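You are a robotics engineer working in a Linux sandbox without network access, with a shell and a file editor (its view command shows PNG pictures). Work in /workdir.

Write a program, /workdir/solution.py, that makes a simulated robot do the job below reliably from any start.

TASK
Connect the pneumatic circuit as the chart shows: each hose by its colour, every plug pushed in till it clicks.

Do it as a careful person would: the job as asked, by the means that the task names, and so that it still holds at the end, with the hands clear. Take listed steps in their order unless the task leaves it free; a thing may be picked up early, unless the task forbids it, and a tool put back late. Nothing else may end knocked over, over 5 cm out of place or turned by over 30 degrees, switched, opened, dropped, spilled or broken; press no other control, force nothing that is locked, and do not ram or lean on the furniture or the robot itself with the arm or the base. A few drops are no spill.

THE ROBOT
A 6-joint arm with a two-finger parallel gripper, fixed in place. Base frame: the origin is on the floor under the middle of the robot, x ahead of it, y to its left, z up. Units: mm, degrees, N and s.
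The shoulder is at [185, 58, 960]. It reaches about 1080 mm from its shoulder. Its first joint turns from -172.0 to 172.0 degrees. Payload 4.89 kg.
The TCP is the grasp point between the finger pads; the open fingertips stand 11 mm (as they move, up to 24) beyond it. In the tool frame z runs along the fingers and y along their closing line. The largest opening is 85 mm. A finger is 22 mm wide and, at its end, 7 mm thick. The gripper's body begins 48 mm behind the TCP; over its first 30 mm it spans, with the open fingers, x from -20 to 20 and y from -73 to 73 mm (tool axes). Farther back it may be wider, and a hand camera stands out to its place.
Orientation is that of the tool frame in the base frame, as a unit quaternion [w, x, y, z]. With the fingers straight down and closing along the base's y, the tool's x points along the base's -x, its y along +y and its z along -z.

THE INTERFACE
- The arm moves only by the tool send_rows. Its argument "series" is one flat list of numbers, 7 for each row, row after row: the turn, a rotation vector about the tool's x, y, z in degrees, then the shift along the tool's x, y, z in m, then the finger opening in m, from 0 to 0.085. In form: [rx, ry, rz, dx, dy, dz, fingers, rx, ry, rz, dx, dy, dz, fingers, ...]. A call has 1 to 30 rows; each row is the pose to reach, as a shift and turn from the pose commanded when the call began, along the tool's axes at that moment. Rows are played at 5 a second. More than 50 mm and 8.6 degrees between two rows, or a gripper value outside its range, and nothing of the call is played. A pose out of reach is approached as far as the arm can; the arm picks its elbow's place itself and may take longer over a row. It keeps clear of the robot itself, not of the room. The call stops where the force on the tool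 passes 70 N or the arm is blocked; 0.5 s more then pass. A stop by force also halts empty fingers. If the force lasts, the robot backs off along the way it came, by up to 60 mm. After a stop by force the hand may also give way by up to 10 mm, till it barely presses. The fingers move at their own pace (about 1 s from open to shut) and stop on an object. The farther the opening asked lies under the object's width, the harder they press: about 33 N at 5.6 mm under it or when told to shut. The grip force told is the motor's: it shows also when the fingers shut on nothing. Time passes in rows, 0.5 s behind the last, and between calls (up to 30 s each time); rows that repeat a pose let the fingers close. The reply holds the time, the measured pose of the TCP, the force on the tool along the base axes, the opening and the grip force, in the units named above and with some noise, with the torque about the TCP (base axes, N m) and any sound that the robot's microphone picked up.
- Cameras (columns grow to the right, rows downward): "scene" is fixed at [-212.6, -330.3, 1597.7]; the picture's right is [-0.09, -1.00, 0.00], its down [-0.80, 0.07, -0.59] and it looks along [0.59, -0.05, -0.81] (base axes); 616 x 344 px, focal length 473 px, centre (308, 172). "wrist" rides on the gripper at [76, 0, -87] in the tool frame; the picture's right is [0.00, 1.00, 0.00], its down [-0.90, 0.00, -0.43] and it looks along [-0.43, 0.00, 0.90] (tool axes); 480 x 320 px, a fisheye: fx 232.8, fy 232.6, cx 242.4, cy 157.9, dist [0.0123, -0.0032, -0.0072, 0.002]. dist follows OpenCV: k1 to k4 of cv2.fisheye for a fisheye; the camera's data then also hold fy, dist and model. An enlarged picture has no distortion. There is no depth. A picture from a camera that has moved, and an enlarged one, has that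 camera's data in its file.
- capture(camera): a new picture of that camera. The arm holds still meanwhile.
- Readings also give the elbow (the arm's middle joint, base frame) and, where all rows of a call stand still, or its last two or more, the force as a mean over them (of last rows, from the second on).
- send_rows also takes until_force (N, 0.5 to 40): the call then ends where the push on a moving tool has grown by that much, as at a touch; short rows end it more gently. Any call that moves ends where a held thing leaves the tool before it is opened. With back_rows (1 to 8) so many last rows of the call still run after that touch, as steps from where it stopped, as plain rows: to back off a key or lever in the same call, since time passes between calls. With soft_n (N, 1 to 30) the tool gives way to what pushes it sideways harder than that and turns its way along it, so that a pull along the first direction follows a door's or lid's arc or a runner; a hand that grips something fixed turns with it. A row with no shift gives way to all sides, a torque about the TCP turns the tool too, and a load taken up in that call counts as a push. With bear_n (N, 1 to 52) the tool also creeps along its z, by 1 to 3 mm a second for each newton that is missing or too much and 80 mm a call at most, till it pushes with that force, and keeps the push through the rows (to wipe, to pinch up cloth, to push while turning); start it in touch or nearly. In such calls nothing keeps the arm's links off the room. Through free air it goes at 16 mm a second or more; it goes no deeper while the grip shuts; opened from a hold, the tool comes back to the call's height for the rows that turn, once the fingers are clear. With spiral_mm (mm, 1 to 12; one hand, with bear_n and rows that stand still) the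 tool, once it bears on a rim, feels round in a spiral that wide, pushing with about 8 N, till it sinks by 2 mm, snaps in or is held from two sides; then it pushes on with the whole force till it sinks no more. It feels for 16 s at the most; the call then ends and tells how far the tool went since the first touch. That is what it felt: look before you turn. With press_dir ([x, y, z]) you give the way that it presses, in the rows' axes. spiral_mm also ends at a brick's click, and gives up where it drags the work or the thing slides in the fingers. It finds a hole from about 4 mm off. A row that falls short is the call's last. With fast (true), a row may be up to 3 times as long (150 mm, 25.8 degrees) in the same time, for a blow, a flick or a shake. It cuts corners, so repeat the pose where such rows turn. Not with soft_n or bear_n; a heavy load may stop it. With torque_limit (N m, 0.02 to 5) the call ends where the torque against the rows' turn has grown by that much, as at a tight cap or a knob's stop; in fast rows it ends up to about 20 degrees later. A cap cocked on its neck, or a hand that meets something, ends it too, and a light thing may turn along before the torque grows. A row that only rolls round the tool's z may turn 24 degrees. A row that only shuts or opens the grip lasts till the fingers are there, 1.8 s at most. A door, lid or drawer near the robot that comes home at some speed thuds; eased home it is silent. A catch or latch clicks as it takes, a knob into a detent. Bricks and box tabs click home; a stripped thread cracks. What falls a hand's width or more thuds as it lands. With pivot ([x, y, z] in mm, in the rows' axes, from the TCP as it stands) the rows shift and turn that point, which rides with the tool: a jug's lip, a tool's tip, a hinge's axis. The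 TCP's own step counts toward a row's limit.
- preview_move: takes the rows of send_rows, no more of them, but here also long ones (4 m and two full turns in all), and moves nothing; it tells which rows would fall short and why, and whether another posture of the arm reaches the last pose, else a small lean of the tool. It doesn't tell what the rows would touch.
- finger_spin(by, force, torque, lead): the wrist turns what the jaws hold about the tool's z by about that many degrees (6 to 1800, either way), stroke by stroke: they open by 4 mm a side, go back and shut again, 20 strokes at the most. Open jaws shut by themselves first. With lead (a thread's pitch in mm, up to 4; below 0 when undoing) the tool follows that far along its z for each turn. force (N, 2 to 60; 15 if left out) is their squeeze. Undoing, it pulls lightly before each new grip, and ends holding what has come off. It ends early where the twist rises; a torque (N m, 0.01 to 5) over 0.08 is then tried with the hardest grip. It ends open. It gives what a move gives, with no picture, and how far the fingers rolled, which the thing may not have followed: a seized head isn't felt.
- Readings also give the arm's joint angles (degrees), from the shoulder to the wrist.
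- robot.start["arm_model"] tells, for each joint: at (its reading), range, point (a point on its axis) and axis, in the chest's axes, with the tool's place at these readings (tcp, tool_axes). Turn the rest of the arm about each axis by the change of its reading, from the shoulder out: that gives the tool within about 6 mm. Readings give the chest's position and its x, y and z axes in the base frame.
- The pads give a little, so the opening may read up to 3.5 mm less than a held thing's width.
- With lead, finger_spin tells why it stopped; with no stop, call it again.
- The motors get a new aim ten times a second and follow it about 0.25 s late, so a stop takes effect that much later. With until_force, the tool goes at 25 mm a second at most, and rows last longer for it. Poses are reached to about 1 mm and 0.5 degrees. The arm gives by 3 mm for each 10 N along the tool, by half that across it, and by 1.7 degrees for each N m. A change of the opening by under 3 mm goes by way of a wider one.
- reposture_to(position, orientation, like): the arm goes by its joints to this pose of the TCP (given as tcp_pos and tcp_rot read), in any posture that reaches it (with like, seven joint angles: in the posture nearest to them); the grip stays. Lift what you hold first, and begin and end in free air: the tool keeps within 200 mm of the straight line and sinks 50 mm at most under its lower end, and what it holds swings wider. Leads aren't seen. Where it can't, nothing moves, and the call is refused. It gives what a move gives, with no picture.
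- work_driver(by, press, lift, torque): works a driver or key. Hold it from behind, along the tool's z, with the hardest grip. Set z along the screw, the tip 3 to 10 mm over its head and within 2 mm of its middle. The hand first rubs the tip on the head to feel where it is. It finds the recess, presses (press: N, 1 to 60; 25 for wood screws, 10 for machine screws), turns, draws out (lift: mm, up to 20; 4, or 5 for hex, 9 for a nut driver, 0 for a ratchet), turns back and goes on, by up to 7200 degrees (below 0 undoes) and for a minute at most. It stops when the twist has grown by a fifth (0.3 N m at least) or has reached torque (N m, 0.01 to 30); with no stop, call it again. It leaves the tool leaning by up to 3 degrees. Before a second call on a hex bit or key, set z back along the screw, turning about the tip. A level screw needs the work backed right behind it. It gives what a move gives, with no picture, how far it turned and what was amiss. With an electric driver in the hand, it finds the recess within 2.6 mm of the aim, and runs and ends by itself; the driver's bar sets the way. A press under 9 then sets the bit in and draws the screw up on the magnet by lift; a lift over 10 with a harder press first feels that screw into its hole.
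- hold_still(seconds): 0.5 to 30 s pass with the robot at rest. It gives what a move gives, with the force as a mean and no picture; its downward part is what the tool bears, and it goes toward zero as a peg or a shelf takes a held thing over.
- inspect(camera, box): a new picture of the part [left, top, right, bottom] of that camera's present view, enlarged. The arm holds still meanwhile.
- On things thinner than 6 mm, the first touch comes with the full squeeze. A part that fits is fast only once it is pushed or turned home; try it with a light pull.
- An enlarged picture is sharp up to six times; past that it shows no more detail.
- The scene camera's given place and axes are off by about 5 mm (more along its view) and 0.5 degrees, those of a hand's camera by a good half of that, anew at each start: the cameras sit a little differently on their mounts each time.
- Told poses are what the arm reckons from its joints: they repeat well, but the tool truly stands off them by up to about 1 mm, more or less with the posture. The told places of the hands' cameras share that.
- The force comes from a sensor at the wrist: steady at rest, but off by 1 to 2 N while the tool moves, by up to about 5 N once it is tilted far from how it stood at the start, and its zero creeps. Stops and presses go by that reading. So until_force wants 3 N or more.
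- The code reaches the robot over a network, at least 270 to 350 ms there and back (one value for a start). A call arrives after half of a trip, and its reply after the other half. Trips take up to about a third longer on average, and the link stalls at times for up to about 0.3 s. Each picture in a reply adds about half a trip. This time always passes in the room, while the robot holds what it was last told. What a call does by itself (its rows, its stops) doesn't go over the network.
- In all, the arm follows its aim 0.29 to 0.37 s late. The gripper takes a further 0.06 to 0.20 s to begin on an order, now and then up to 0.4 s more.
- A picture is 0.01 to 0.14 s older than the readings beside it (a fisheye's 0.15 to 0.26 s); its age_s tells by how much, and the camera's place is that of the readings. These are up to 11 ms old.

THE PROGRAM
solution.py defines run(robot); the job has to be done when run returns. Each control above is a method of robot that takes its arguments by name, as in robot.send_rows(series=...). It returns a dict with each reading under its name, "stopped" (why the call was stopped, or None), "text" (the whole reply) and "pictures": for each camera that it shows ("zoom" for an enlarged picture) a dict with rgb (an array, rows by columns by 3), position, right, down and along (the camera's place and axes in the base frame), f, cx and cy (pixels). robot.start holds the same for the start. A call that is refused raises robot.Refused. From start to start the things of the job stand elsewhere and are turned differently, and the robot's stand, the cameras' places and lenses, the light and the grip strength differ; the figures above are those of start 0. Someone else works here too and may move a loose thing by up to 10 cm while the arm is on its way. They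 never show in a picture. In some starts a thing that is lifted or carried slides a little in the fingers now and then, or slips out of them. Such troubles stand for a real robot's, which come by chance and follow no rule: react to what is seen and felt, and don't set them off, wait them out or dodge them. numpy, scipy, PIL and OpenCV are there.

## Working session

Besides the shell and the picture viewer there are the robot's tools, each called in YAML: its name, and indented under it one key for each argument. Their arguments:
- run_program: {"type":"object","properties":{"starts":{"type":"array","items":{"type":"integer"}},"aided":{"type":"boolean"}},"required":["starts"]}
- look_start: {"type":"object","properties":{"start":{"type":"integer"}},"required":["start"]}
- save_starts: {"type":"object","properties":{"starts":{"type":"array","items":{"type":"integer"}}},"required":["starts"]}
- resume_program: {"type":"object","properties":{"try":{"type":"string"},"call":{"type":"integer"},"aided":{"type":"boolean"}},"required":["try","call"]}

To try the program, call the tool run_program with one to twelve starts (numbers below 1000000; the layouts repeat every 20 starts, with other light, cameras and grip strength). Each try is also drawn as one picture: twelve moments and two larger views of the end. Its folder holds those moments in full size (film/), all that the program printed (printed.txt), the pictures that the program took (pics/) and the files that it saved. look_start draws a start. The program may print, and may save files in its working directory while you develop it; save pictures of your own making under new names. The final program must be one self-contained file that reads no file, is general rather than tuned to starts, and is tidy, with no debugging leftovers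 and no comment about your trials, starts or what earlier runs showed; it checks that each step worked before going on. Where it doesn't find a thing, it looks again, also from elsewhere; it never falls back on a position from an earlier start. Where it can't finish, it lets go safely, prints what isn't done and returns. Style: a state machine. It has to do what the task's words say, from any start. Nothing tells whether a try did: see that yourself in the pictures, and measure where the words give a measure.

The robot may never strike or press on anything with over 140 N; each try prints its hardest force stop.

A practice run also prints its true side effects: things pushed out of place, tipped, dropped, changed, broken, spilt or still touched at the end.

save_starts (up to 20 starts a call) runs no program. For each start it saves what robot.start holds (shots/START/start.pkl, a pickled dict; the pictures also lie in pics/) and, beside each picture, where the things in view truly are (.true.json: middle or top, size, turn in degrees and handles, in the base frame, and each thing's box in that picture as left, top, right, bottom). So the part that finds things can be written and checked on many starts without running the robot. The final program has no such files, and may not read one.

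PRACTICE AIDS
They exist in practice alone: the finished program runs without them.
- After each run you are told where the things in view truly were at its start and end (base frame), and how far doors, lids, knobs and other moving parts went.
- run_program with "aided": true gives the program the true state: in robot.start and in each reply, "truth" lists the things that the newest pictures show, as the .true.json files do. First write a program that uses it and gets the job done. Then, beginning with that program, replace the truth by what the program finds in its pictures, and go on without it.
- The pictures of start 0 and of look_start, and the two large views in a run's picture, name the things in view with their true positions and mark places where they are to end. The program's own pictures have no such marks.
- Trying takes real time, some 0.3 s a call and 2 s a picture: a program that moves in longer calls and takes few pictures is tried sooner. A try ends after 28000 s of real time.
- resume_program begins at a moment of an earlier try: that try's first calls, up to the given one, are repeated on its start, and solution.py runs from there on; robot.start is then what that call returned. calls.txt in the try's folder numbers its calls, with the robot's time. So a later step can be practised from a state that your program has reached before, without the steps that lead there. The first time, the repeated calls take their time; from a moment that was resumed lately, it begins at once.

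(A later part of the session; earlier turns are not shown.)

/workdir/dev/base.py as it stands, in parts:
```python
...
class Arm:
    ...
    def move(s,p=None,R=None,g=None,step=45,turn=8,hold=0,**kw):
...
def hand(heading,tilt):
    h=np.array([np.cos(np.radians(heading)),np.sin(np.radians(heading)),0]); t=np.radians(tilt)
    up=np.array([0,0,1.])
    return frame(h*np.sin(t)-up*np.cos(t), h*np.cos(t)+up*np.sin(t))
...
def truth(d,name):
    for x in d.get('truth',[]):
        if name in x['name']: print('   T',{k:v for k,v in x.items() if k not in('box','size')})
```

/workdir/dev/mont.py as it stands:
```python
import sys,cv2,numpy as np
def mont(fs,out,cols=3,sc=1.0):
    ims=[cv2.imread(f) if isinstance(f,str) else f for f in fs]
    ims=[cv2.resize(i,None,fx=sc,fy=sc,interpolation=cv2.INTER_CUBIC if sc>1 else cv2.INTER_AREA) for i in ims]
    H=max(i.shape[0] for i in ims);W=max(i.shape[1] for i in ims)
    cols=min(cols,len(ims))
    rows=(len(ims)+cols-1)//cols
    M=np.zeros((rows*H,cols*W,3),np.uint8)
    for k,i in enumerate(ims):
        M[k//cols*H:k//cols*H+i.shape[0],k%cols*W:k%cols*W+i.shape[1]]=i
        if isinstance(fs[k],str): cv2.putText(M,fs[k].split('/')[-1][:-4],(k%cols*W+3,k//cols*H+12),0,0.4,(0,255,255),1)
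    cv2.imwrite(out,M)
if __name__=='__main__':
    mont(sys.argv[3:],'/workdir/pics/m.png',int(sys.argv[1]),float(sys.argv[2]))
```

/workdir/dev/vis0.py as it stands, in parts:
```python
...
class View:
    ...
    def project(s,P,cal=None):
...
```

resume_program:
  try: "005_start18"
  call: 29
  aided: true

```text
start 18: the program ran to its end; ended at 74 s after 31 calls; force stops 0; side effects: none; picture: runs/006_start18/film.png
truly, at the start (base frame, mm): red hose middle [203.0, -733.0, 743.0]; red hose plug middle [165.0, -633.0, 747.0], turned -145.0 degrees; red hose plug middle [122.0, -662.0, 747.0], turned -145.0 degrees; blue hose middle [732.0, -205.0, 743.0]; blue hose plug middle [643.0, -145.0, 747.0], turned -110.0 degrees; blue hose plug middle [625.0, -194.0, 747.0], turned -110.0 degrees; black hose middle [241.0, -618.0, 743.0]; black hose plug middle [179.0, -531.0, 747.0], turned -131.0 degrees; black hose plug middle [145.0, -570.0, 747.0], turned -131.0 degrees; orange hose middle [583.0, -283.0, 743.0]; orange hose plug middle [523.0, -194.0, 747.0], turned -132.0 degrees
truly, at the end (base frame, mm): red hose middle [372.0, -450.0, 793.0]; red hose plug middle [351.0, -386.0, 805.0], turned -132.0 degrees; red hose plug middle [401.0, -364.0, 767.0], turned 146.0 degrees; blue hose middle [732.0, -205.0, 743.0]; blue hose plug middle [643.0, -145.0, 747.0], turned -110.0 degrees; blue hose plug middle [625.0, -194.0, 747.0], turned -110.0 degrees; black hose middle [241.0, -618.0, 743.0]; black hose plug middle [179.0, -531.0, 747.0], turned -131.0 degrees; black hose plug middle [145.0, -570.0, 747.0], turned -131.0 degrees; orange hose middle [583.0, -283.0, 743.0]; orange hose plug middle [523.0, -194.0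, 747.0], turned -132.0 degrees; orange hose plug middle [489.0, -232.0, 747.0], turned -132.0 degrees
 812. ]
   T {'name': 'red hose plug', 'centre': [351.0, -386.0, 805.0], 'yaw': -132.0, 'tilt': 1, 'foot_top_z': [784.0, 826.0]}
   T {'name': 'red hose plug', 'centre': [401.0, -364.0, 767.0], 'yaw': 146.0, 'tilt': 90, 'foot_top_z': [757.0, 777.0]}
up time: 64.9 | tcp_pos: [337.7, -372.2, 820.4] | wrist_force: [1.9, 0.4, 15.2] | mean force: [1.98, 0.24, 15.86] | wrist_torque: [-0.17, -0.11, -0.06] | opening: 14.0 | grip_force: 34.5 | joint angles: [-85.4, 33.4, 0.0, 154.2, 225.9, 62.1, -30.7]
up time: 66.4 | tcp_pos: [337.8, -372.2, 820.4] | wrist_force: [2.4, -2.4, 9.4] | mean force: [2.29, -2.25, 9.87] | wrist_torque: [-0.18, -0.06, -0.09] | opening: 14.0 | grip_force: 35.1 | joint angles: [-85.3, 33.1, 0.0, 154.1, 225.5, 62.4, -30.6]
up time: 68.0 | tcp_pos: [337.8, -372.3, 820.5] | wrist_force: [2.2, -2.8, 7.6] | mean force: [2.07, -2.69, 7.68] | wrist_torque: [-0.13, 0.02, -0.11] | opening: 14.0 | grip_force: 34.6 | joint angles: [-85.2, 32.9, 0.0, 154.1, 225.1, 62.5, -30.6]
   T {'name': 'red hose plug', 'centre': [351.0, -386.0, 805.0], 'yaw': -132.0, 'tilt': 0, 'foot_top_z': [784.0, 826.0]}
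   T {'name': 'red hose plug', 'centre': [401.0, -364.0, 767.0], 'yaw': 146.0, 'tilt': 90, 'foot_top_z': [757.0, 777.0]}
open time: 70.6 | tcp_pos: [337.8, -372.2, 820.5] | wrist_force: [0.0, 0.3, 1.2] | mean force: [0.28, 0.26, 1.34] | wrist_torque: [0.04, 0.07, -0.07] | opening: 30.4 | grip_force: 0.0 | joint angles: [-85.2, 32.9, 0.0, 154.1, 225.2, 62.5, -30.6]
   T {'name': 'red hose plug', 'centre': [351.0, -386.0, 805.0], 'yaw': -132.0, 'tilt': 0, 'foot_top_z': [784.0, 826.0]}
   T {'name': 'red hose plug', 'centre': [401.0, -364.0, 767.0], 'yaw': 146.0, 'tilt': 90, 'foot_top_z': [757.0, 777.0]}
back time: 72.4 | tcp_pos: [315.9, -350.4, 847.2] | wrist_force: [0.3, 0.4, 1.0] | wrist_torque: [0.02, 0.09, -0.1] | opening: 30.4 | grip_force: 0.1 | joint angles: [-90.0, 23.1, 0.0, 159.7, 218.4, 59.6, -35.0] | out of reach, approached as far as the arm can: row 2 (row 2: the arm would meet the robot's body; short by 18.0 mm and 0.0 degrees)
   T {'name': 'red hose', 'centre': [372.0, -450.0, 793.0], 'corners': [[351.0, -386.0, 824.0], [361.0, -510.0, 773.0], [390.0, -512.0, 791.0], [391.0, -379.0, 767.0]], 'top_z': 845.0}
   T {'name': 'red hose plug', 'centre': [351.0, -386.0, 805.0], 'yaw': -132.0, 'tilt': 0, 'foot_top_z': [784.0, 826.0]}
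   T {'name': 'red hose plug', 'centre': [401.0, -364.0, 767.0], 'yaw': 146.0, 'tilt': 90, 'foot_top_z': [757.0, 777.0]}
```

```bash
cd /workdir/runs/006_start18; sed 's/| joint angles[^|]*//' printed.txt | head -44 | cut -c1-290; python3 /workdir/dev/mont.py 4 0.75 pics/*zoom.png
```

```text
down time: 39.8 | tcp_pos: [337.1, -371.5, 832.7] | wrist_force: [0.4, 0.4, 1.2] | mean force: [0.27, 0.28, 1.18] | wrist_torque: [0.04, 0.13, -0.11] | opening: 14.0 | grip_force: 35.0 
[ 336.9 -371.3  833. ]
down time: 41.3 | tcp_pos: [337.4, -372.0, 830.5] | wrist_force: [0.4, 0.1, 1.2] | mean force: [0.62, 0.55, 1.33] | wrist_torque: [0.03, 0.05, -0.05] | opening: 14.0 | grip_force: 35.0 
[ 336.9 -371.3  830. ]
   T {'name': 'red hose plug', 'centre': [350.0, -386.0, 814.0], 'yaw': -132.0, 'tilt': 2, 'foot_top_z': [794.0, 835.0]}
   T {'name': 'red hose plug', 'centre': [400.0, -363.0, 767.0], 'yaw': 149.0, 'tilt': 90, 'foot_top_z': [757.0, 777.0]}
down time: 43.2 | tcp_pos: [337.4, -372.1, 829.2] | wrist_force: [0.5, 0.1, 3.6] | mean force: [0.63, 0.16, 3.58] | wrist_torque: [0.0, 0.05, -0.08] | opening: 14.0 | grip_force: 35.1 
[ 336.9 -371.3  828.5]
down time: 44.8 | tcp_pos: [337.5, -372.1, 828.4] | wrist_force: [0.5, -0.1, 4.7] | mean force: [0.75, 0.13, 4.77] | wrist_torque: [0.01, 0.0, -0.04] | opening: 14.0 | grip_force: 35.0 
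[ 336.9 -371.3  827. ]
   T {'name': 'red hose plug', 'centre': [350.0, -386.0, 812.0], 'yaw': -132.0, 'tilt': 2, 'foot_top_z': [791.0, 833.0]}
   T {'name': 'red hose plug', 'centre': [400.0, -363.0, 767.0], 'yaw': 148.0, 'tilt': 90, 'foot_top_z': [757.0, 777.0]}
down time: 46.9 | tcp_pos: [337.4, -371.9, 826.9] | wrist_force: [0.7, 0.3, 7.5] | mean force: [0.93, 0.1, 7.2] | wrist_torque: [-0.04, -0.01, -0.09] | opening: 14.0 | grip_force: 34.9 
[ 336.9 -371.3  825.5]
down time: 48.4 | tcp_pos: [337.3, -371.8, 826.5] | wrist_force: [1.3, 0.1, 9.3] | mean force: [1.09, 0.07, 9.2] | wrist_torque: [-0.05, 0.02, -0.09] | opening: 14.0 | grip_force: 35.0 
[ 336.9 -371.3  824. ]
   T {'name': 'red hose plug', 'centre': [350.0, -386.0, 811.0], 'yaw': -132.0, 'tilt': 2, 'foot_top_z': [790.0, 832.0]}
   T {'name': 'red hose plug', 'centre': [400.0, -363.0, 767.0], 'yaw': 148.0, 'tilt': 90, 'foot_top_z': [757.0, 777.0]}
down time: 50.4 | tcp_pos: [337.2, -371.8, 825.8] | wrist_force: [1.5, 0.4, 11.0] | mean force: [1.25, 0.4, 11.2] | wrist_torque: [-0.07, -0.03, -0.1] | opening: 14.0 | grip_force: 34.9 
[ 336.9 -371.3  822.5]
down time: 52.0 | tcp_pos: [337.0, -371.6, 825.0] | wrist_force: [1.4, 0.3, 13.1] | mean force: [1.17, 0.37, 13.12] | wrist_torque: [-0.1, -0.1, -0.07] | opening: 14.0 | grip_force: 34.7 
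[ 336.9 -371.3  821. ]
   T {'name': 'red hose plug', 'centre': [350.0, -386.0, 809.0], 'yaw': -132.0, 'tilt': 2, 'foot_top_z': [788.0, 830.0]}
   T {'name': 'red hose plug', 'centre': [401.0, -363.0, 767.0], 'yaw': 148.0, 'tilt': 90, 'foot_top_z': [757.0, 777.0]}
down time: 53.9 | tcp_pos: [337.5, -371.8, 821.4] | wrist_force: [1.6, -0.3, 9.7] | mean force: [1.72, -0.66, 10.07] | wrist_torque: [-0.13, -0.09, -0.07] | opening: 14.0 | grip_force: 35.4 | heard: snap
[ 336.9 -371.3  819.5]
down time: 55.5 | tcp_pos: [337.5, -371.8, 821.2] | wrist_force: [1.1, -0.4, 12.8] | mean force: [1.17, -0.12, 12.66] | wrist_torque: [-0.06, -0.1, -0.02] | opening: 14.0 | grip_force: 34.4 
[ 336.9 -371.3  818. ]
   T {'name': 'red hose plug', 'centre': [350.0, -386.0, 805.0], 'yaw': -132.0, 'tilt': 2, 'foot_top_z': [784.0, 826.0]}
   T {'name': 'red hose plug', 'centre': [401.0, -363.0, 767.0], 'yaw': 148.0, 'tilt': 90, 'foot_top_z': [757.0, 777.0]}
down time: 57.5 | tcp_pos: [337.4, -371.7, 821.1] | wrist_force: [1.0, 0.3, 15.8] | mean force: [1.3, 0.14, 15.46] | wrist_torque: [-0.09, -0.13, -0.02] | opening: 14.0 | grip_force: 34.8 
[ 336.9 -371.3  816.5]
down time: 59.0 | tcp_pos: [337.3, -371.6, 821.0] | wrist_force: [1.5, 0.3, 20.8] | mean force: [1.44, 0.21, 20.59] | wrist_torque: [-0.14, -0.18, -0.03] | opening: 14.0 | grip_force: 35.0 
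[ 336.9 -371.3  815. ]
   T {'name': 'red hose plug', 'centre': [350.0, -386.0, 805.0], 'yaw': -132.0, 'tilt': 3, 'foot_top_z': [784.0, 826.0]}
   T {'name': 'red hose plug', 'centre': [401.0, -363.0, 767.0], 'yaw': 147.0, 'tilt': 90, 'foot_top_z': [757.0, 777.0]}
down time: 61.1 | tcp_pos: [337.3, -371.6, 820.9] | wrist_force: [1.7, 0.0, 24.1] | mean force: [1.69, -0.06, 24.11] | wrist_torque: [-0.21, -0.23, -0.04] | opening: 14.0 | grip_force: 35.3 
[ 336.9 -371.3  813.5]
down time: 62.7 | tcp_pos: [337.4, -371.9, 820.3] | wrist_force: [3.3, -1.0, 27.9] | mean force: [2.79, -0.75, 27.81] | wrist_torque: [-0.29, -0.26, -0.06] | opening: 14.0 | grip_force: 34.6 
[ 336.9 -371.3  812. ]
   T {'name': 'red hose plug', 'centre': [351.0, -386.0, 805.0], 'yaw': -132.0, 'tilt': 1, 'foot_top_z': [784.0, 826.0]}
   T {'name': 'red hose plug', 'centre': [401.0, -364.0, 767.0], 'yaw': 146.0, 'tilt': 90, 'foot_top_z': [757.0, 777.0]}
up time: 64.9 | tcp_pos: [337.7, -372.2, 820.4] | wrist_force: [1.9, 0.4, 15.2] | mean force: [1.98, 0.24, 15.86] | wrist_torque: [-0.17, -0.11, -0.06] | opening: 14.0 | grip_force: 34.5 
up time: 66.4 | tcp_pos: [337.8, -372.2, 820.4] | wrist_force: [2.4, -2.4, 9.4] | mean force: [2.29, -2.25, 9.87] | wrist_torque: [-0.18, -0.06, -0.09] | opening: 14.0 | grip_force: 35.1 
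```

View /workdir/pics/m.png

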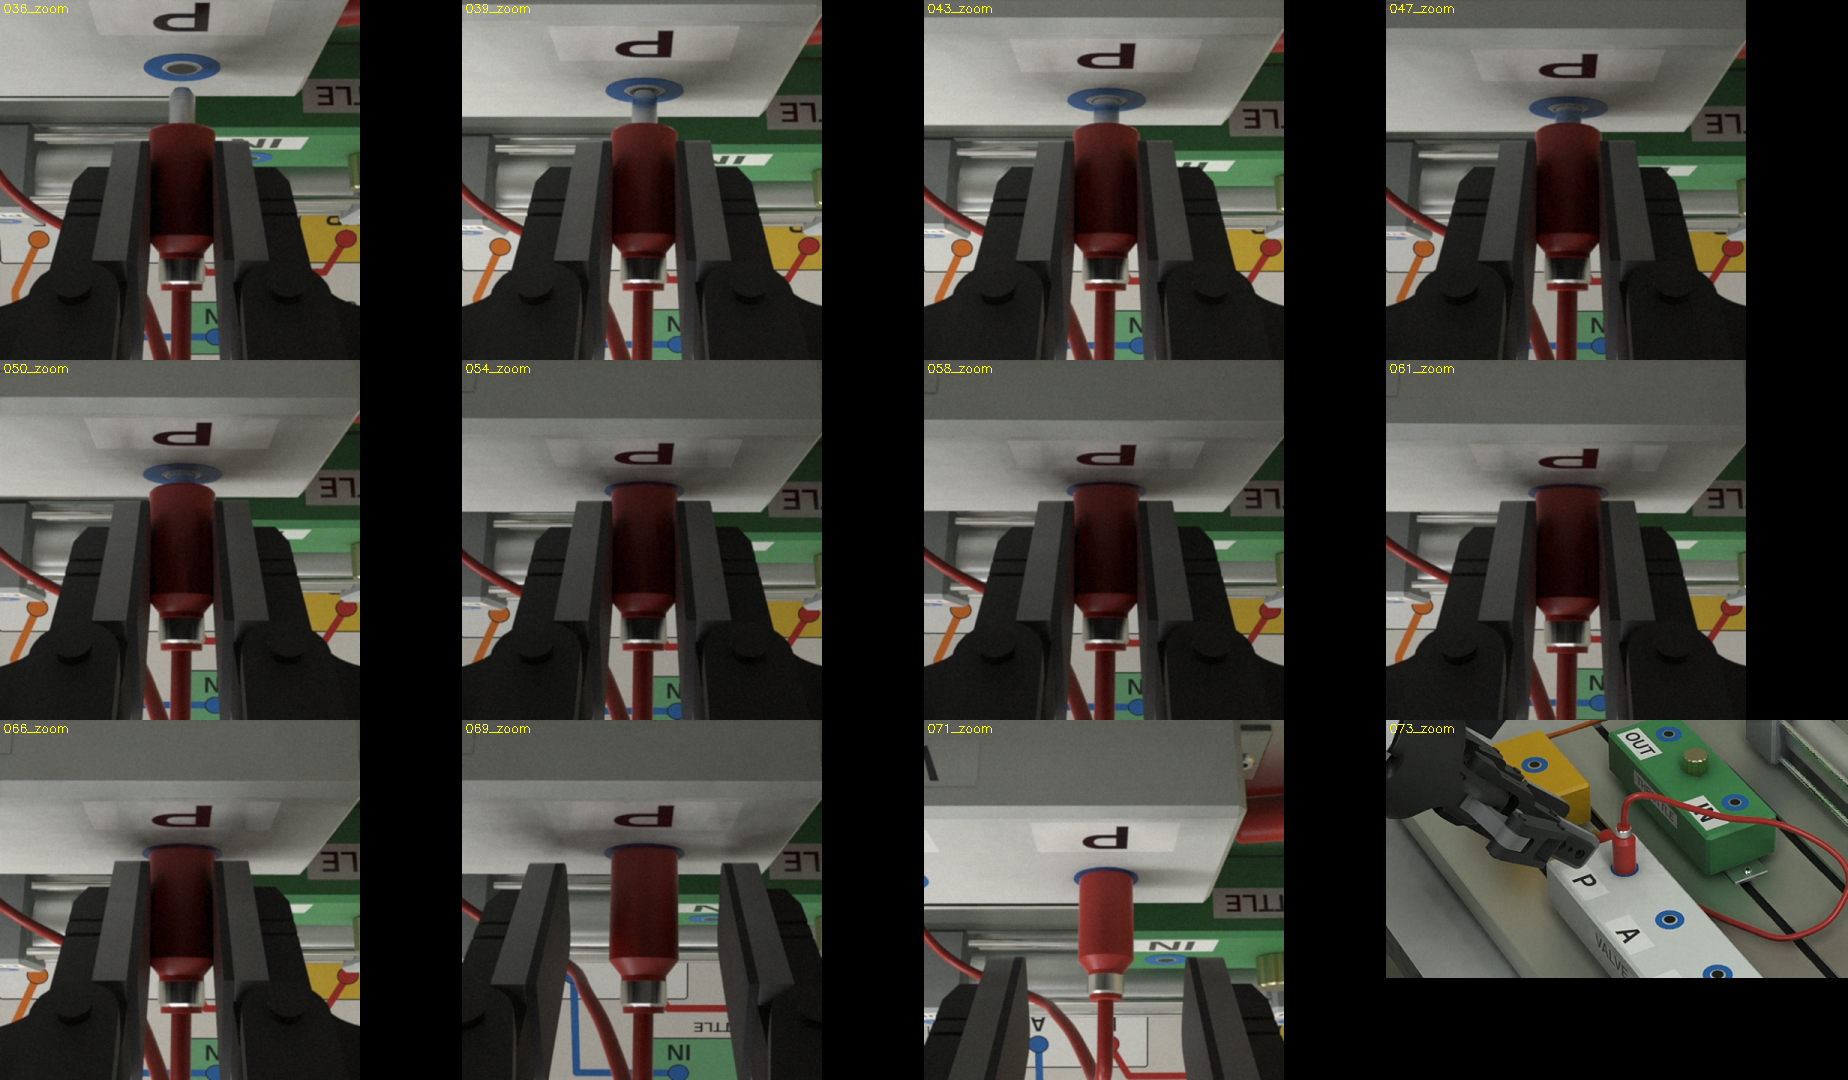

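```bash
cd /workdir/dev; cat > e5.py <<'EOF'
def run(robot):
    a=Arm(robot); up=np.array([0,0,1.])
    a.g=0
    tipT=np.array([13.85,-0.33,38.92]); R0=hand(135,-45)
    P=np.array([337.5,-371.8,831.0])+R0@tipT
    U=np.array([-.707,-.707,0]);V=np.array([.707,-.707,0])
    for du,dv,t in [(1.5,0,0),(2.5,0,0),(3.5,0,0),(4.5,0,0),(-2.5,0,0),(-3.5,0,0),(0,2.5,0),(0,3.5,0),(0,-2.5,0),(0,-3.5,0),(0,0,6),(0,0,10),(0,0,15),(0,0,22),(0,0,30)]:
        R=hand(135,-45+t); p=P+U*du+V*dv-R@tipT
        a.move(p+up*4,R,hold=1)
        d=a.move(p-up*6,step=1.5,hold=2)
        e=a.p+a.R@tipT-P
        print(du,dv,t,np.round([e@U,e@V,e[2]],1),d['mean force'],d['wrist_torque'],d.get('heard'))
        d=a.move(p+up*5,step=3,hold=1); print('    ',d['wrist_force'],d.get('heard'))
    truth(robot.inspect(camera='wrist',box=[200,145,280,225]),'red hose plug')
EOF
cat base.py e5.py > ../solution.py
```

```text
(no output)
```

resume_program:
  try: "005_start18"
  call: 29
  aided: true

```text
start 18: the program ran to its end; ended at 129 s after 46 calls; force stops 0; side effects: pn red hose a is still touched; picture: runs/007_start18/film.png
truly, at the start (base frame, mm): red hose middle [203.0, -733.0, 743.0]; red hose plug middle [165.0, -633.0, 747.0], turned -145.0 degrees; red hose plug middle [122.0, -662.0, 747.0], turned -145.0 degrees; blue hose middle [732.0, -205.0, 743.0]; blue hose plug middle [643.0, -145.0, 747.0], turned -110.0 degrees; blue hose plug middle [625.0, -194.0, 747.0], turned -110.0 degrees; black hose middle [241.0, -618.0, 743.0]; black hose plug middle [179.0, -531.0, 747.0], turned -131.0 degrees; black hose plug middle [145.0, -570.0, 747.0], turned -131.0 degrees; orange hose middle [583.0, -283.0, 743.0]; orange hose plug middle [523.0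, -194.0, 747.0], turned -132.0 degrees
truly, at the end (base frame, mm): red hose middle [382.0, -455.0, 785.0]; red hose plug middle [358.0, -393.0, 818.0], turned -128.0 degrees; red hose plug middle [402.0, -365.0, 767.0], turned 144.0 degrees; blue hose middle [732.0, -205.0, 743.0]; blue hose plug middle [643.0, -145.0, 747.0], turned -110.0 degrees; blue hose plug middle [625.0, -194.0, 747.0], turned -110.0 degrees; black hose middle [241.0, -618.0, 743.0]; black hose plug middle [179.0, -531.0, 747.0], turned -131.0 degrees; black hose plug middle [145.0, -570.0, 747.0], turned -131.0 degrees; orange hose middle [583.0, -283.0, 743.0]; orange hose plug middle [523.0, -194.0, 747.0], turned -132.0 degrees; orange hose plug middle [489.0, -232.0, 747.0], turned -132.0 degrees; circuit chart middle [656.0, -696.0, 873.0], turned -134.0 degrees
1.5 0 0 [ 0.5  0.8 -3.6] [2.48, 1.58, 6.82] [0.02, -0.02, -0.04] None
     [0.2, 0.6, 1.0] None
2.5 0 0 [ 0.8  0.6 -3.7] [2.84, 2.97, 7.03] [0.09, -0.06, 0.0] None
     [0.2, 0.3, 0.8] None
3.5 0 0 [ 3.6  0.8 -1.3] [0.56, 1.01, 14.23] [-0.08, -0.08, -0.07] None
     [0.0, 0.3, 0.6] None
4.5 0 0 [ 4.8  0.7 -0.9] [0.51, 1.26, 14.07] [-0.11, -0.09, -0.06] None
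     [0.3, 0.1, 0.6] None
-2.5 0 0 [-2.6  0.6 -1.1] [0.47, 1.18, 14.55] [-0.12, -0.1, -0.08] None
     [-0.2, 0.5, 1.0] None
-3.5 0 0 [-3.5  0.4 -0.9] [-0.58, 3.56, 14.67] [-0.04, -0.09, -0.05] None
     [-0.2, 0.6, 1.1] None
0 2.5 0 [ 0.3  2.5 -2. ] [-2.48, 2.46, 11.1] [0.03, 0.05, -0.06] None
     [0.3, 0.6, 1.1] None
0 3.5 0 [-0.2  3.9 -3.6] [0.08, 0.77, 6.23] [0.02, 0.04, -0.06] None
     [0.0, 0.6, 0.7] None
0 -2.5 0 [ 0.1 -2.1 -0.9] [0.54, 1.1, 14.58] [-0.09, -0.09, -0.06] None
     [0.1, 0.8, 0.8] None
0 -3.5 0 [-0.5 -2.8 -0.9] [0.21, 3.26, 14.86] [-0.12, -0.06, -0.12] None
     [0.3, 0.2, 0.8] None
0 0 6 [ 0.1  1.5 -2.3] [1.92, -1.33, 9.47] [-0.15, -0.11, -0.06] None
     [-0.2, 0.2, 0.6] None
0 0 10 [ 0.2  2.1 -2.8] [1.32, -1.23, 7.68] [-0.07, -0.01, -0.05] None
     [-0.6, 0.0, 0.8] None
0 0 15 [ 0.5  1.4 -2.9] [1.91, -0.15, 8.27] [-0.02, -0.06, -0.02] None
     [0.0, 0.0, 0.5] None
0 0 22 [-0.   1.8 -4.4] [2.03, -0.52, 3.94] [-0.07, -0.1, -0.04] None
     [0.0, -0.2, 0.3] None
0 0 30 [-0.2  1.6 -2.5] [0.87, 0.58, 8.63] [-0.01, -0.1, 0.01] None
     [0.0, 0.6, 0.4] None
   T {'name': 'red hose plug', 'centre': [358.0, -393.0, 818.0], 'yaw': -128.0, 'tilt': 32, 'foot_top_z': [796.0, 839.0]}
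   T {'name': 'red hose plug', 'centre': [402.0, -365.0, 767.0], 'yaw': 144.0, 'tilt': 90, 'foot_top_z': [758.0, 776.0]}
```

```bash
cd /workdir/dev; cat > t3.py <<'EOF'
from vis0 import *
import json
from mont import mont
np.set_printoptions(precision=2,suppress=True,linewidth=200)
ims=[]
for i in range(20):
    d=pickle.load(open(f'../shots/{i}/start.pkl','rb')); v=View(d['pictures']['wrist'])
    t=json.load(open(f'../shots/{i}/pics/000_wrist.true.json'))['things']
    im=v.rgb.astype(np.float32); m=(im.min(-1)>60)&(im.max(-1)<240)
    g=np.median(im[m]/im[m].mean(-1,keepdims=True),0)
    print(i,g,np.median(im[m]),d['pictures']['wrist']['f'],d['pictures']['wrist']['cx'],d['pictures']['wrist']['cy'],d['pictures']['wrist'].get('dist'),v.rgb.shape,v.pos-d['tcp_pos'],v.R[:,2])
    ims.append(v.rgb[:,:,::-1])
mont(ims,'../pics/m.png',4,1)
EOF
python3 t3.py
```

```text
0 [1.05 1.02 0.92] 117.0 232.8 242.4 157.9 [ 0.01 -0.   -0.01  0.  ] (320, 480, 3) [-77.3   0.7  86.6] [ 0.43  0.   -0.9 ]
1 [1.   1.05 0.95] 142.0 232.8 242.4 157.9 [ 0.01 -0.   -0.01  0.  ] (320, 480, 3) [-76.1   1.3  86.6] [ 0.43 -0.   -0.9 ]
2 [1.02 1.03 0.95] 134.0 232.8 242.4 157.9 [ 0.01 -0.   -0.01  0.  ] (320, 480, 3) [-75.    1.2  86.9] [ 0.43 -0.   -0.9 ]
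3 [1.03 1.03 0.95] 110.0 232.8 242.4 157.9 [ 0.01 -0.   -0.01  0.  ] (320, 480, 3) [-77.4   1.1  87.1] [ 0.43 -0.   -0.9 ]
4 [0.97 1.03 1.  ] 126.0 232.8 242.4 157.9 [ 0.01 -0.   -0.01  0.  ] (320, 480, 3) [-76.    1.2  87. ] [ 0.43 -0.   -0.9 ]
5 [1.   1.03 0.96] 196.0 232.8 242.4 157.9 [ 0.01 -0.   -0.01  0.  ] (320, 480, 3) [-77.5  -0.5  86.6] [ 0.43 -0.   -0.9 ]
6 [1.13 1.03 0.84] 138.0 232.8 242.4 157.9 [ 0.01 -0.   -0.01  0.  ] (320, 480, 3) [-77.4   0.6  87. ] [ 0.43  0.   -0.9 ]
7 [1.01 1.03 0.95] 142.0 232.8 242.4 157.9 [ 0.01 -0.   -0.01  0.  ] (320, 480, 3) [-76.7   1.3  86.7] [ 0.43 -0.   -0.9 ]
8 [1.01 1.03 0.96] 143.0 232.8 242.4 157.9 [ 0.01 -0.   -0.01  0.  ] (320, 480, 3) [-77.    0.7  86.9] [ 0.43  0.   -0.9 ]
9 [0.97 1.01 1.02] 114.0 232.8 242.4 157.9 [ 0.01 -0.   -0.01  0.  ] (320, 480, 3) [-74.8   0.4  87. ] [ 0.43  0.   -0.9 ]
10 [0.97 1.04 0.99] 159.0 232.8 242.4 157.9 [ 0.01 -0.   -0.01  0.  ] (320, 480, 3) [-77.8  -0.4  86.5] [ 0.43 -0.   -0.9 ]
11 [1.02 1.03 0.95] 116.0 232.8 242.4 157.9 [ 0.01 -0.   -0.01  0.  ] (320, 480, 3) [-76.5   1.3  87. ] [ 0.43 -0.   -0.9 ]
12 [1.02 1.03 0.95] 123.0 232.8 242.4 157.9 [ 0.01 -0.   -0.01  0.  ] (320, 480, 3) [-75.   -1.   86.9] [ 0.43 -0.   -0.9 ]
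13 [1.04 1.05 0.91] 143.0 232.8 242.4 157.9 [ 0.01 -0.   -0.01  0.  ] (320, 480, 3) [-76.2   1.1  87.1] [ 0.43  0.   -0.9 ]
14 [1.03 1.03 0.94] 145.0 232.8 242.4 157.9 [ 0.01 -0.   -0.01  0.  ] (320, 480, 3) [-77.   -1.4  87. ] [ 0.43 -0.   -0.9 ]
15 [0.98 1.04 0.98] 124.0 232.8 242.4 157.9 [ 0.01 -0.   -0.01  0.  ] (320, 480, 3) [-76.4   1.2  86.9] [ 0.43 -0.   -0.9 ]
16 [0.94 1.04 1.01] 121.0 232.8 242.4 157.9 [ 0.01 -0.   -0.01  0.  ] (320, 480, 3) [-77.3   0.8  87.1] [ 0.43  0.   -0.9 ]
17 [1.07 1.04 0.89] 136.0 232.8 242.4 157.9 [ 0.01 -0.   -0.01  0.  ] (320, 480, 3) [-75.6   1.6  87.1] [ 0.43 -0.   -0.9 ]
18 [1.02 1.02 0.97] 131.0 232.8 242.4 157.9 [ 0.01 -0.   -0.01  0.  ] (320, 480, 3) [-77.8   0.2  87. ] [ 0.43  0.   -0.9 ]
19 [0.99 1.02 0.99] 131.0 232.8 242.4 157.9 [ 0.01 -0.   -0.01  0.  ] (320, 480, 3) [-75.1   0.7  87. ] [ 0.43  0.   -0.9 ]
```

View /workdir/pics/m.png

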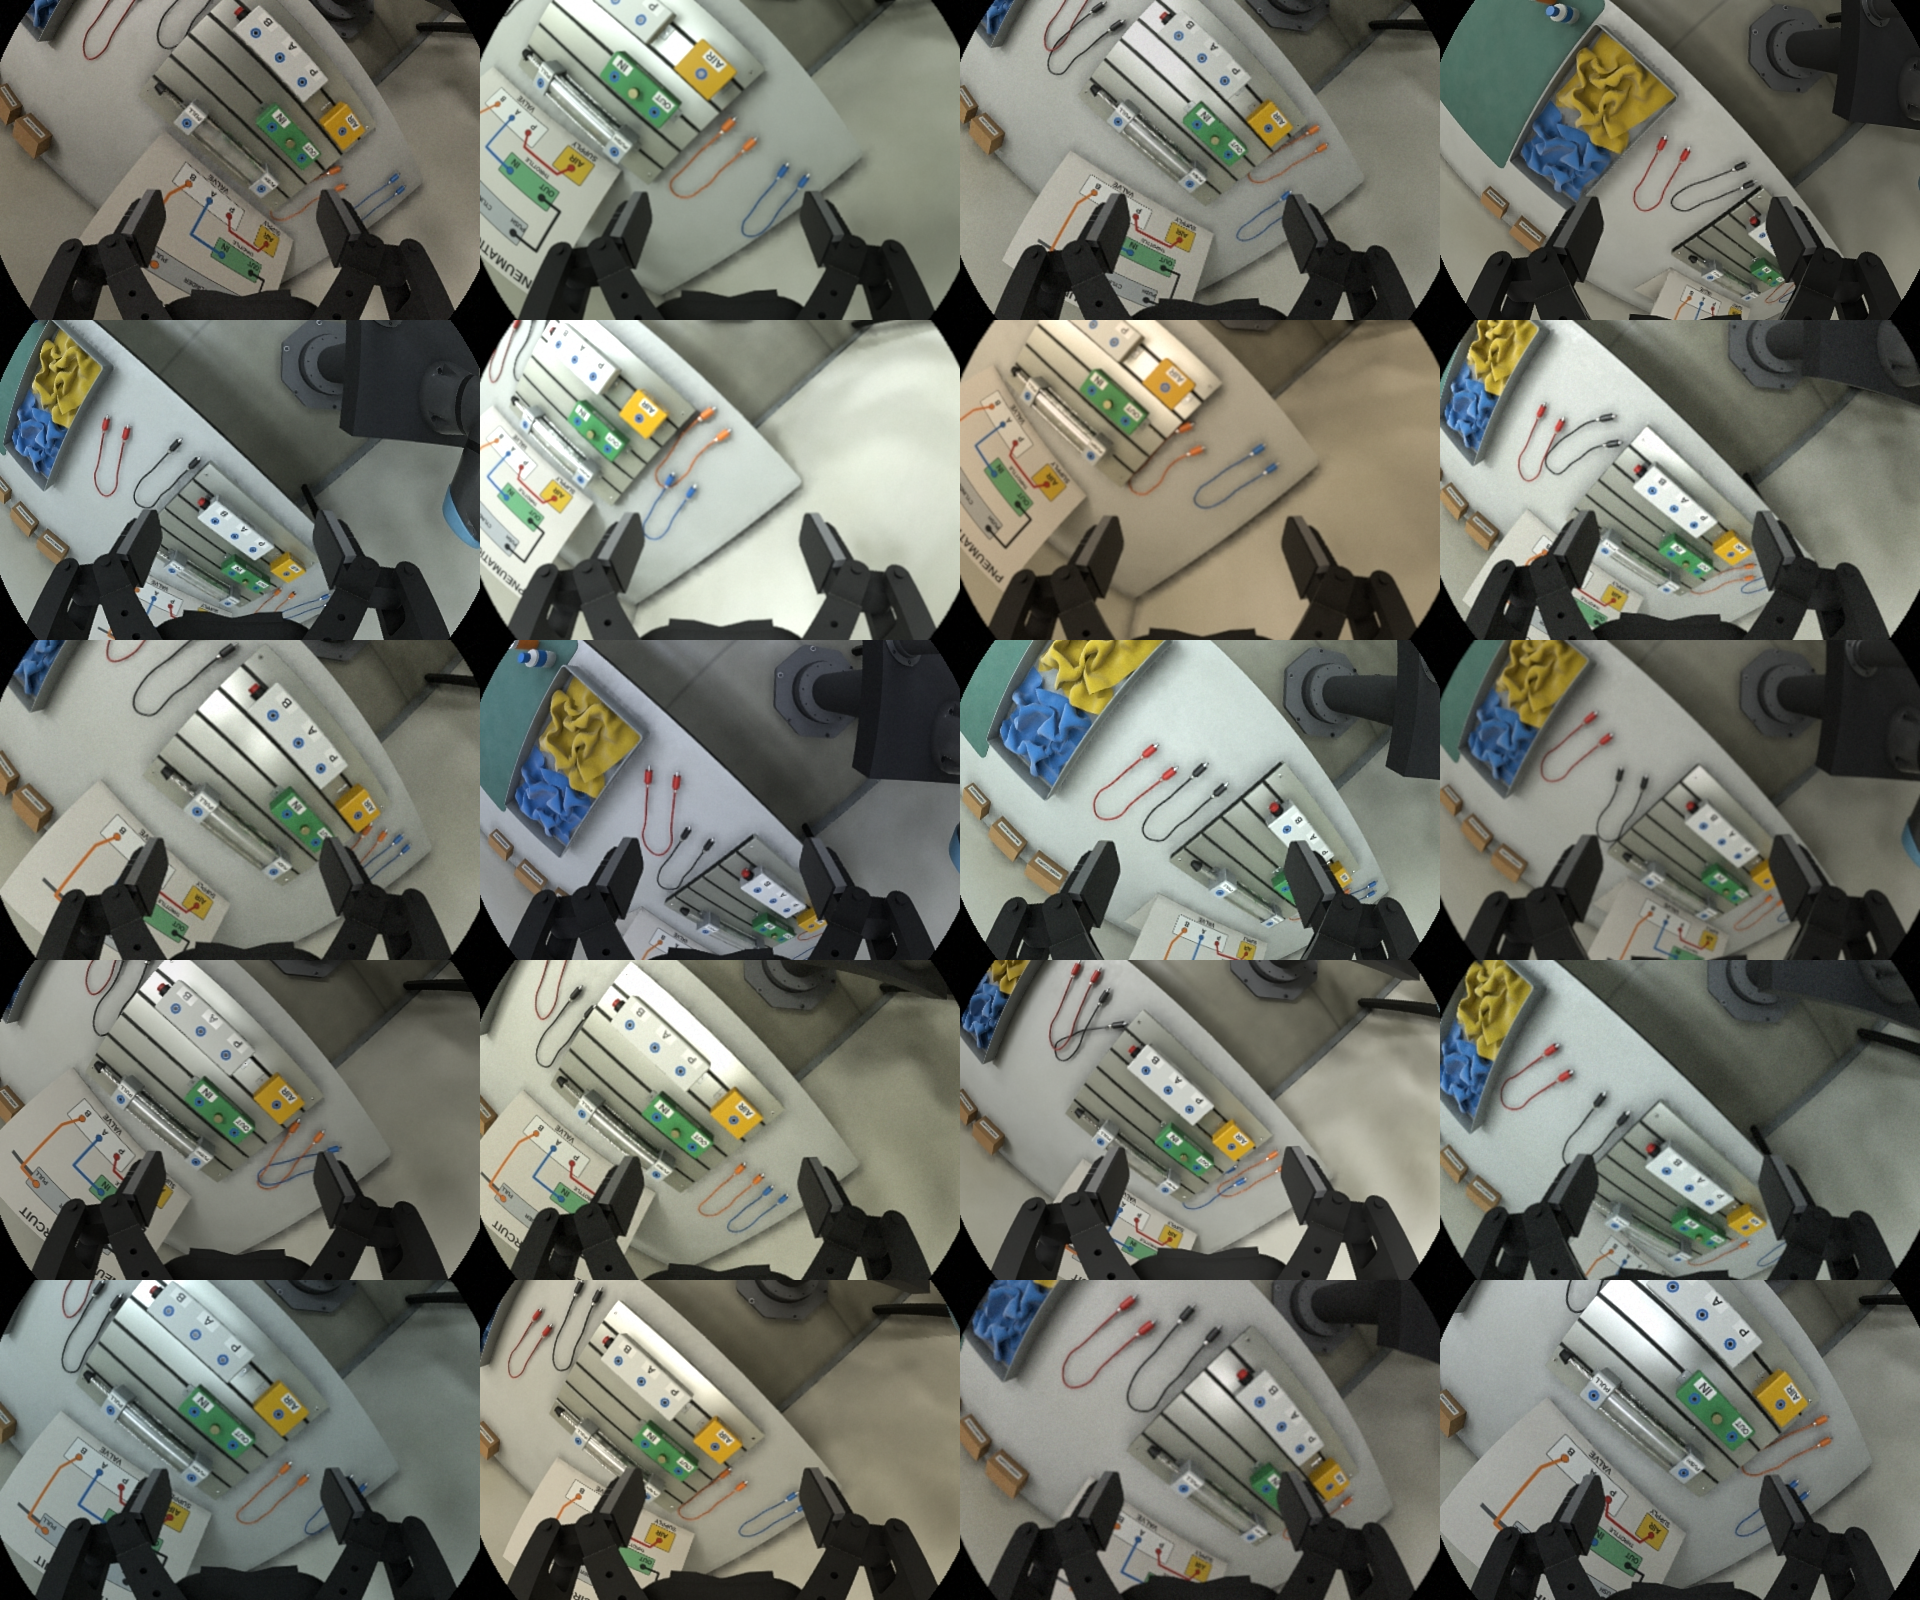

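```bash
cd /workdir/dev; cat > t4.py <<'EOF'
from vis0 import *
import json
from mont import mont
U=np.array([-.7071,-.7071,0]);V=np.array([.7071,-.7071,0])
def ortho(v,z,sc=0.4):
    u,w=np.meshgrid(np.arange(-700,600,1/sc),np.arange(1100,300,-1/sc))
    P=u[...,None]*U+w[...,None]*V+[0,0,z]
    uv=v.project(P).astype(np.float32)
    im=cv2.remap(v.rgb[:,:,::-1].copy(),uv[...,0],uv[...,1],cv2.INTER_CUBIC)
    for a in range(-700,600,100):
        for b in range(300,1100,100):
            cv2.circle(im,(int((a+700)*sc),int((1100-b)*sc)),2 if a%500==0 and b%500==0 else 1,(255,0,255),-1)
    return im
ims=[]
for i in range(20):
    d=pickle.load(open(f'../shots/{i}/start.pkl','rb')); v=View(d['pictures']['scene'])
    ims.append(ortho(v,740))
for i in (1,2,13,17):
    d=pickle.load(open(f'../shots/{i}/start.pkl','rb')); v=View(d['pictures']['scene'])
    ims.append(ortho(v,0))
mont(ims,'../pics/m.png',4,0.95)
EOF
python3 t4.py
```

```text
(no output)
```

View /workdir/pics/m.png

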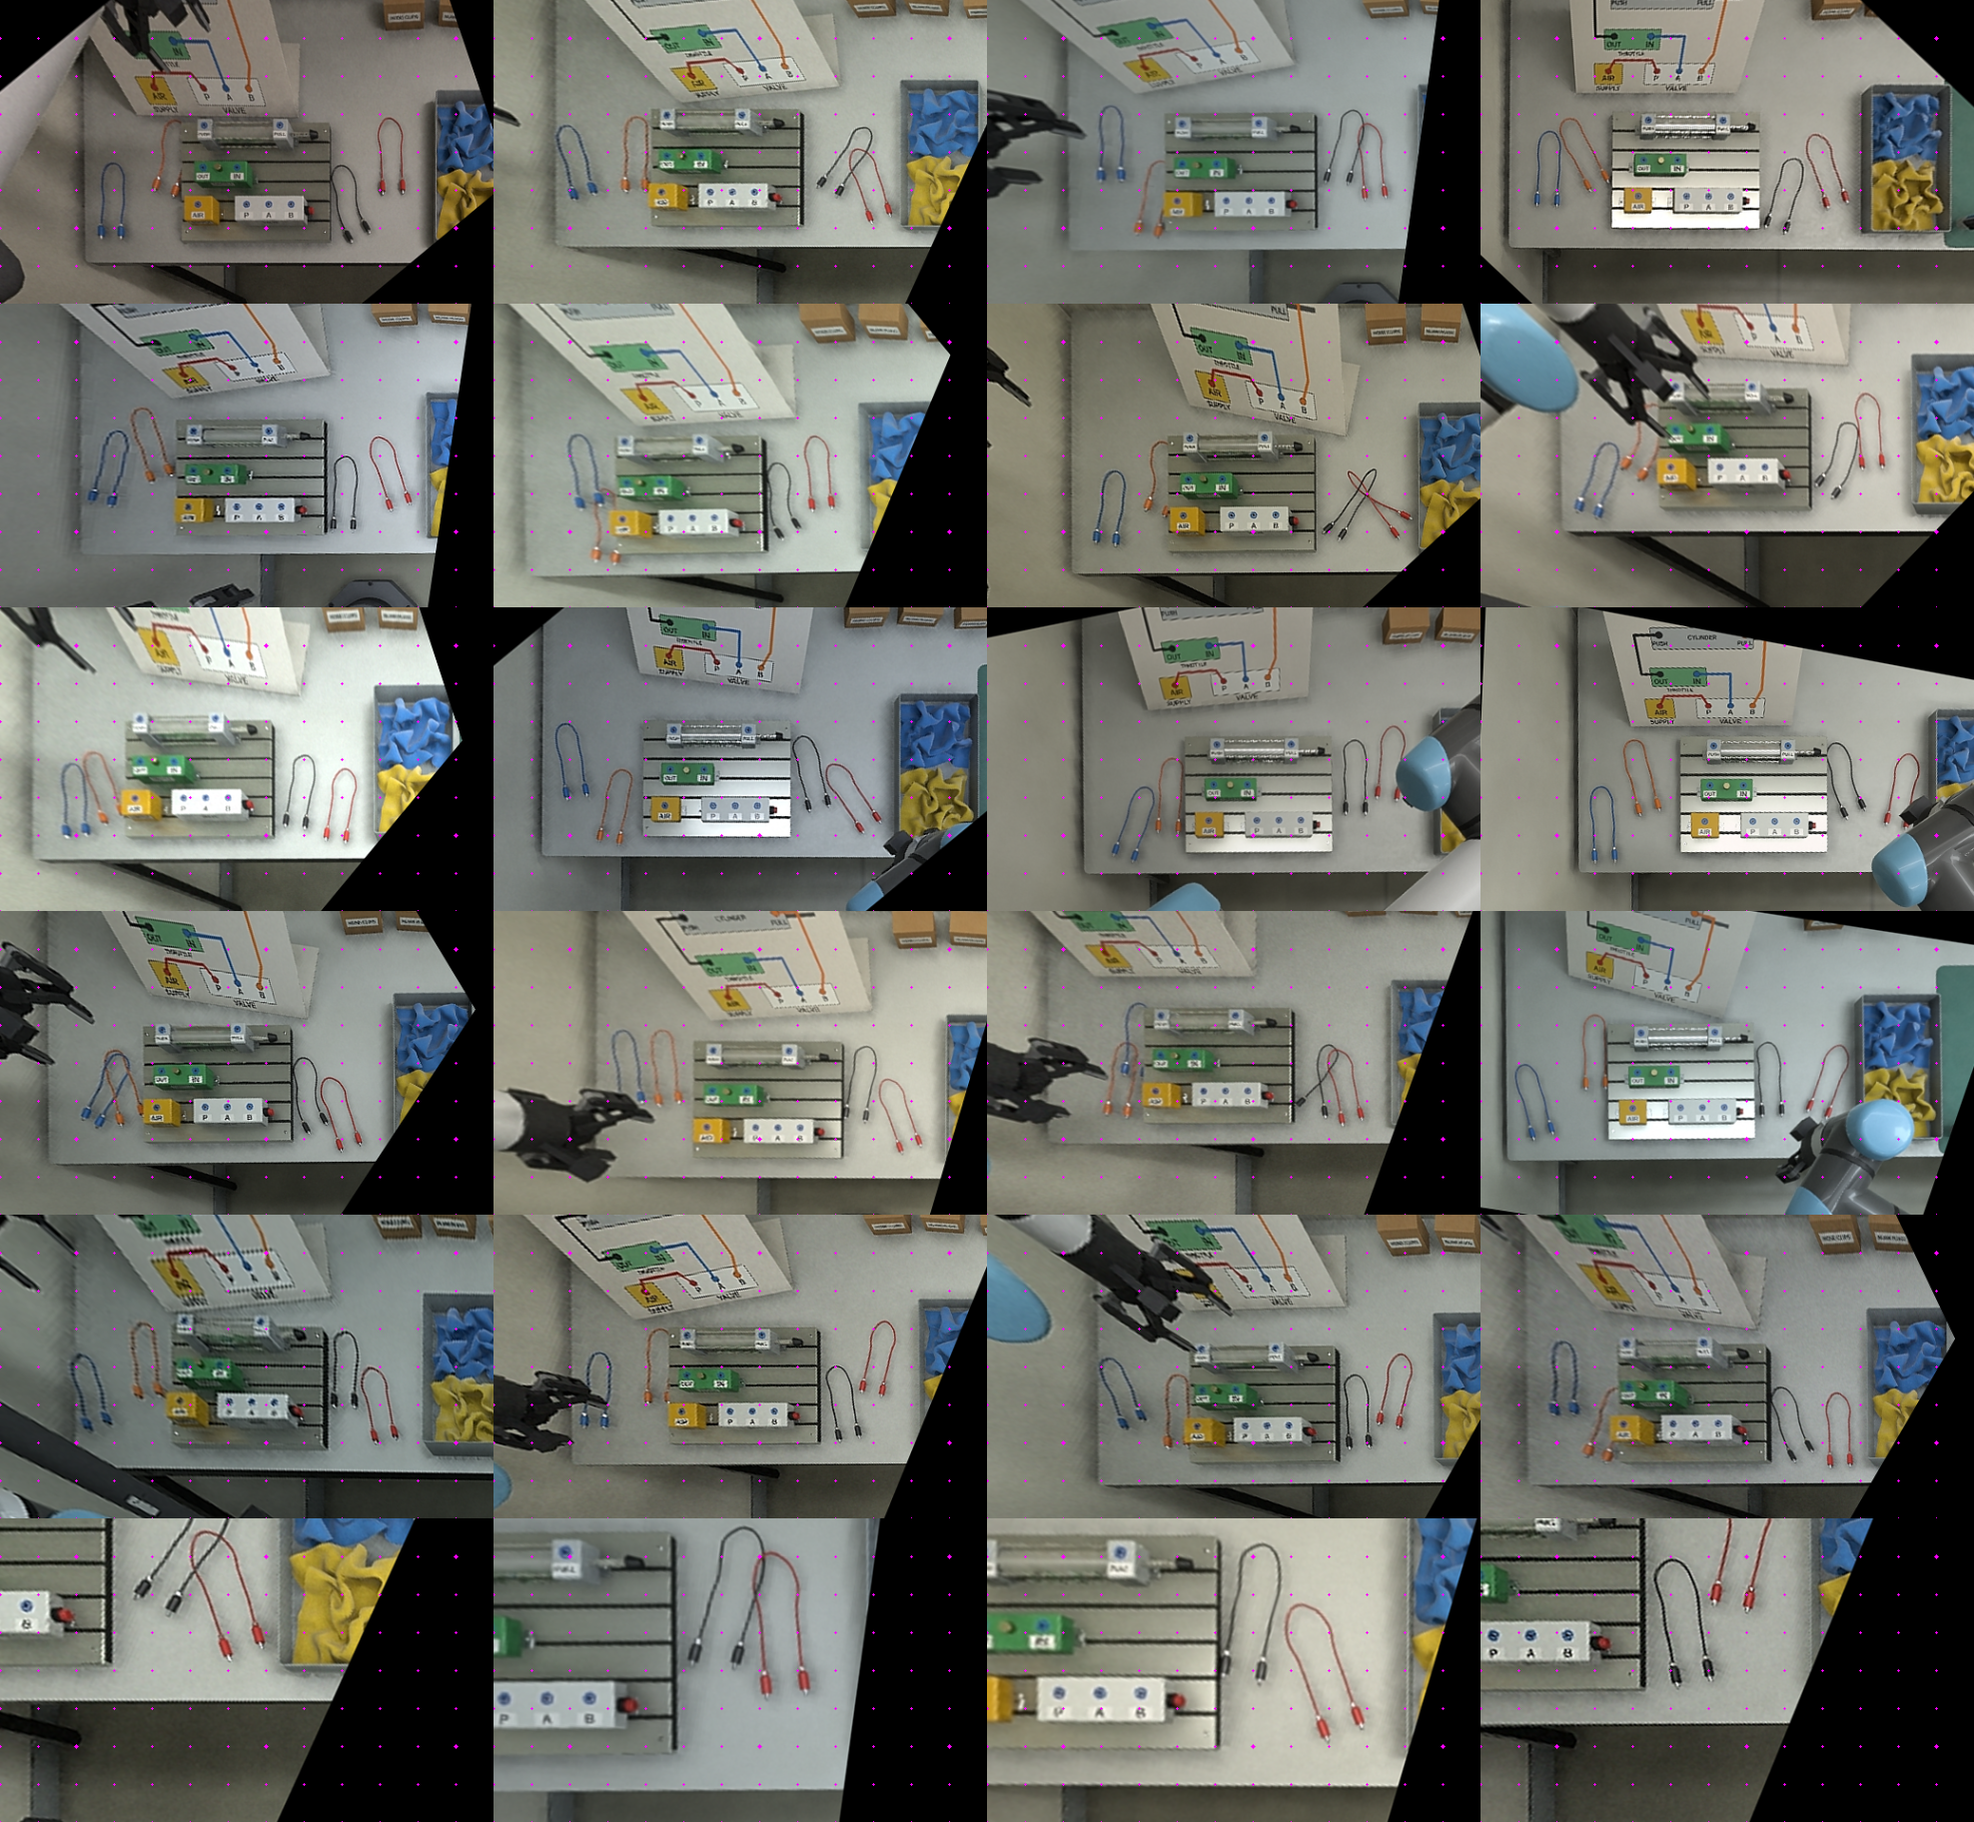

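```bash
cd /workdir/dev; cat > t5.py <<'EOF'
from vis0 import *
import json
from mont import mont
np.set_printoptions(precision=2,suppress=True,linewidth=200)
cal,Q=pickle.load(open('cal18.pkl','rb'))
def LP(f):
    p=json.load(open(f+'.json')); p['rgb']=cv2.imread(f+'.png')[:,:,::-1]; return View(p)
v=LP('../runs/005_start18/pics/008_zoom'); print(v.f,v.c,v.pos)
d=np.array([np.cos(np.radians(125)),np.sin(np.radians(125)),0]); n=np.cross([0,0,1],d); c=np.array([165,-633,746.6])
sc=20
s,t=np.meshgrid(np.arange(-30,30,1/sc),np.arange(-12,12,1/sc))
uv=v.project(c+s[...,None]*d+t[...,None]*n,cal).astype(np.float32)
im=cv2.remap(v.rgb[:,:,::-1].copy(),uv[...,0],uv[...,1],cv2.INTER_CUBIC)
for a in range(-30,30):
    for b in range(-12,12): cv2.circle(im,((a+30)*sc,(b+12)*sc),2 if a%5==0 and b%5==0 else 0,(255,255,0),-1)
print('cam along',(v.pos-c)@d,(v.pos-c)[2])
# chart
ims=[im]
for f,cc,yaw in [('../shots/19/pics/000_scene',[763,-539],-142),('../runs/005_start18/pics/028_zoom',[656,-696],-134)]:
    v=LP(f); U=np.array([np.cos(np.radians(yaw)),np.sin(np.radians(yaw)),0]);V=np.cross([0,0,1],U)
    for tilt in (28,):
        T=V*np.sin(np.radians(tilt))+np.array([0,0,np.cos(np.radians(tilt))])
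        foot=np.array([*cc,740])-V*96.5
        sc=1.4
        s,t=np.meshgrid(np.arange(-240,240,1/sc),np.arange(320,-20,-1/sc))
        uv=v.project(foot+s[...,None]*U+t[...,None]*T).astype(np.float32)
        im=cv2.remap(v.rgb[:,:,::-1].copy(),uv[...,0],uv[...,1],cv2.INTER_CUBIC)
        for a in range(-240,240,30):
            for b in range(0,320,30): cv2.circle(im,(int((a+240)*sc),int((320-b)*sc)),1,(255,0,255),-1)
        ims.append(im)
mont([ims[0],np.hstack(ims[1:])],'../pics/m.png',1)
EOF
python3 t5.py
```

```text
[862.9 862.9] [249.9 108.5] [ 177.6 -652.4  880.1]
cam along -23.1186127572296 133.5
```

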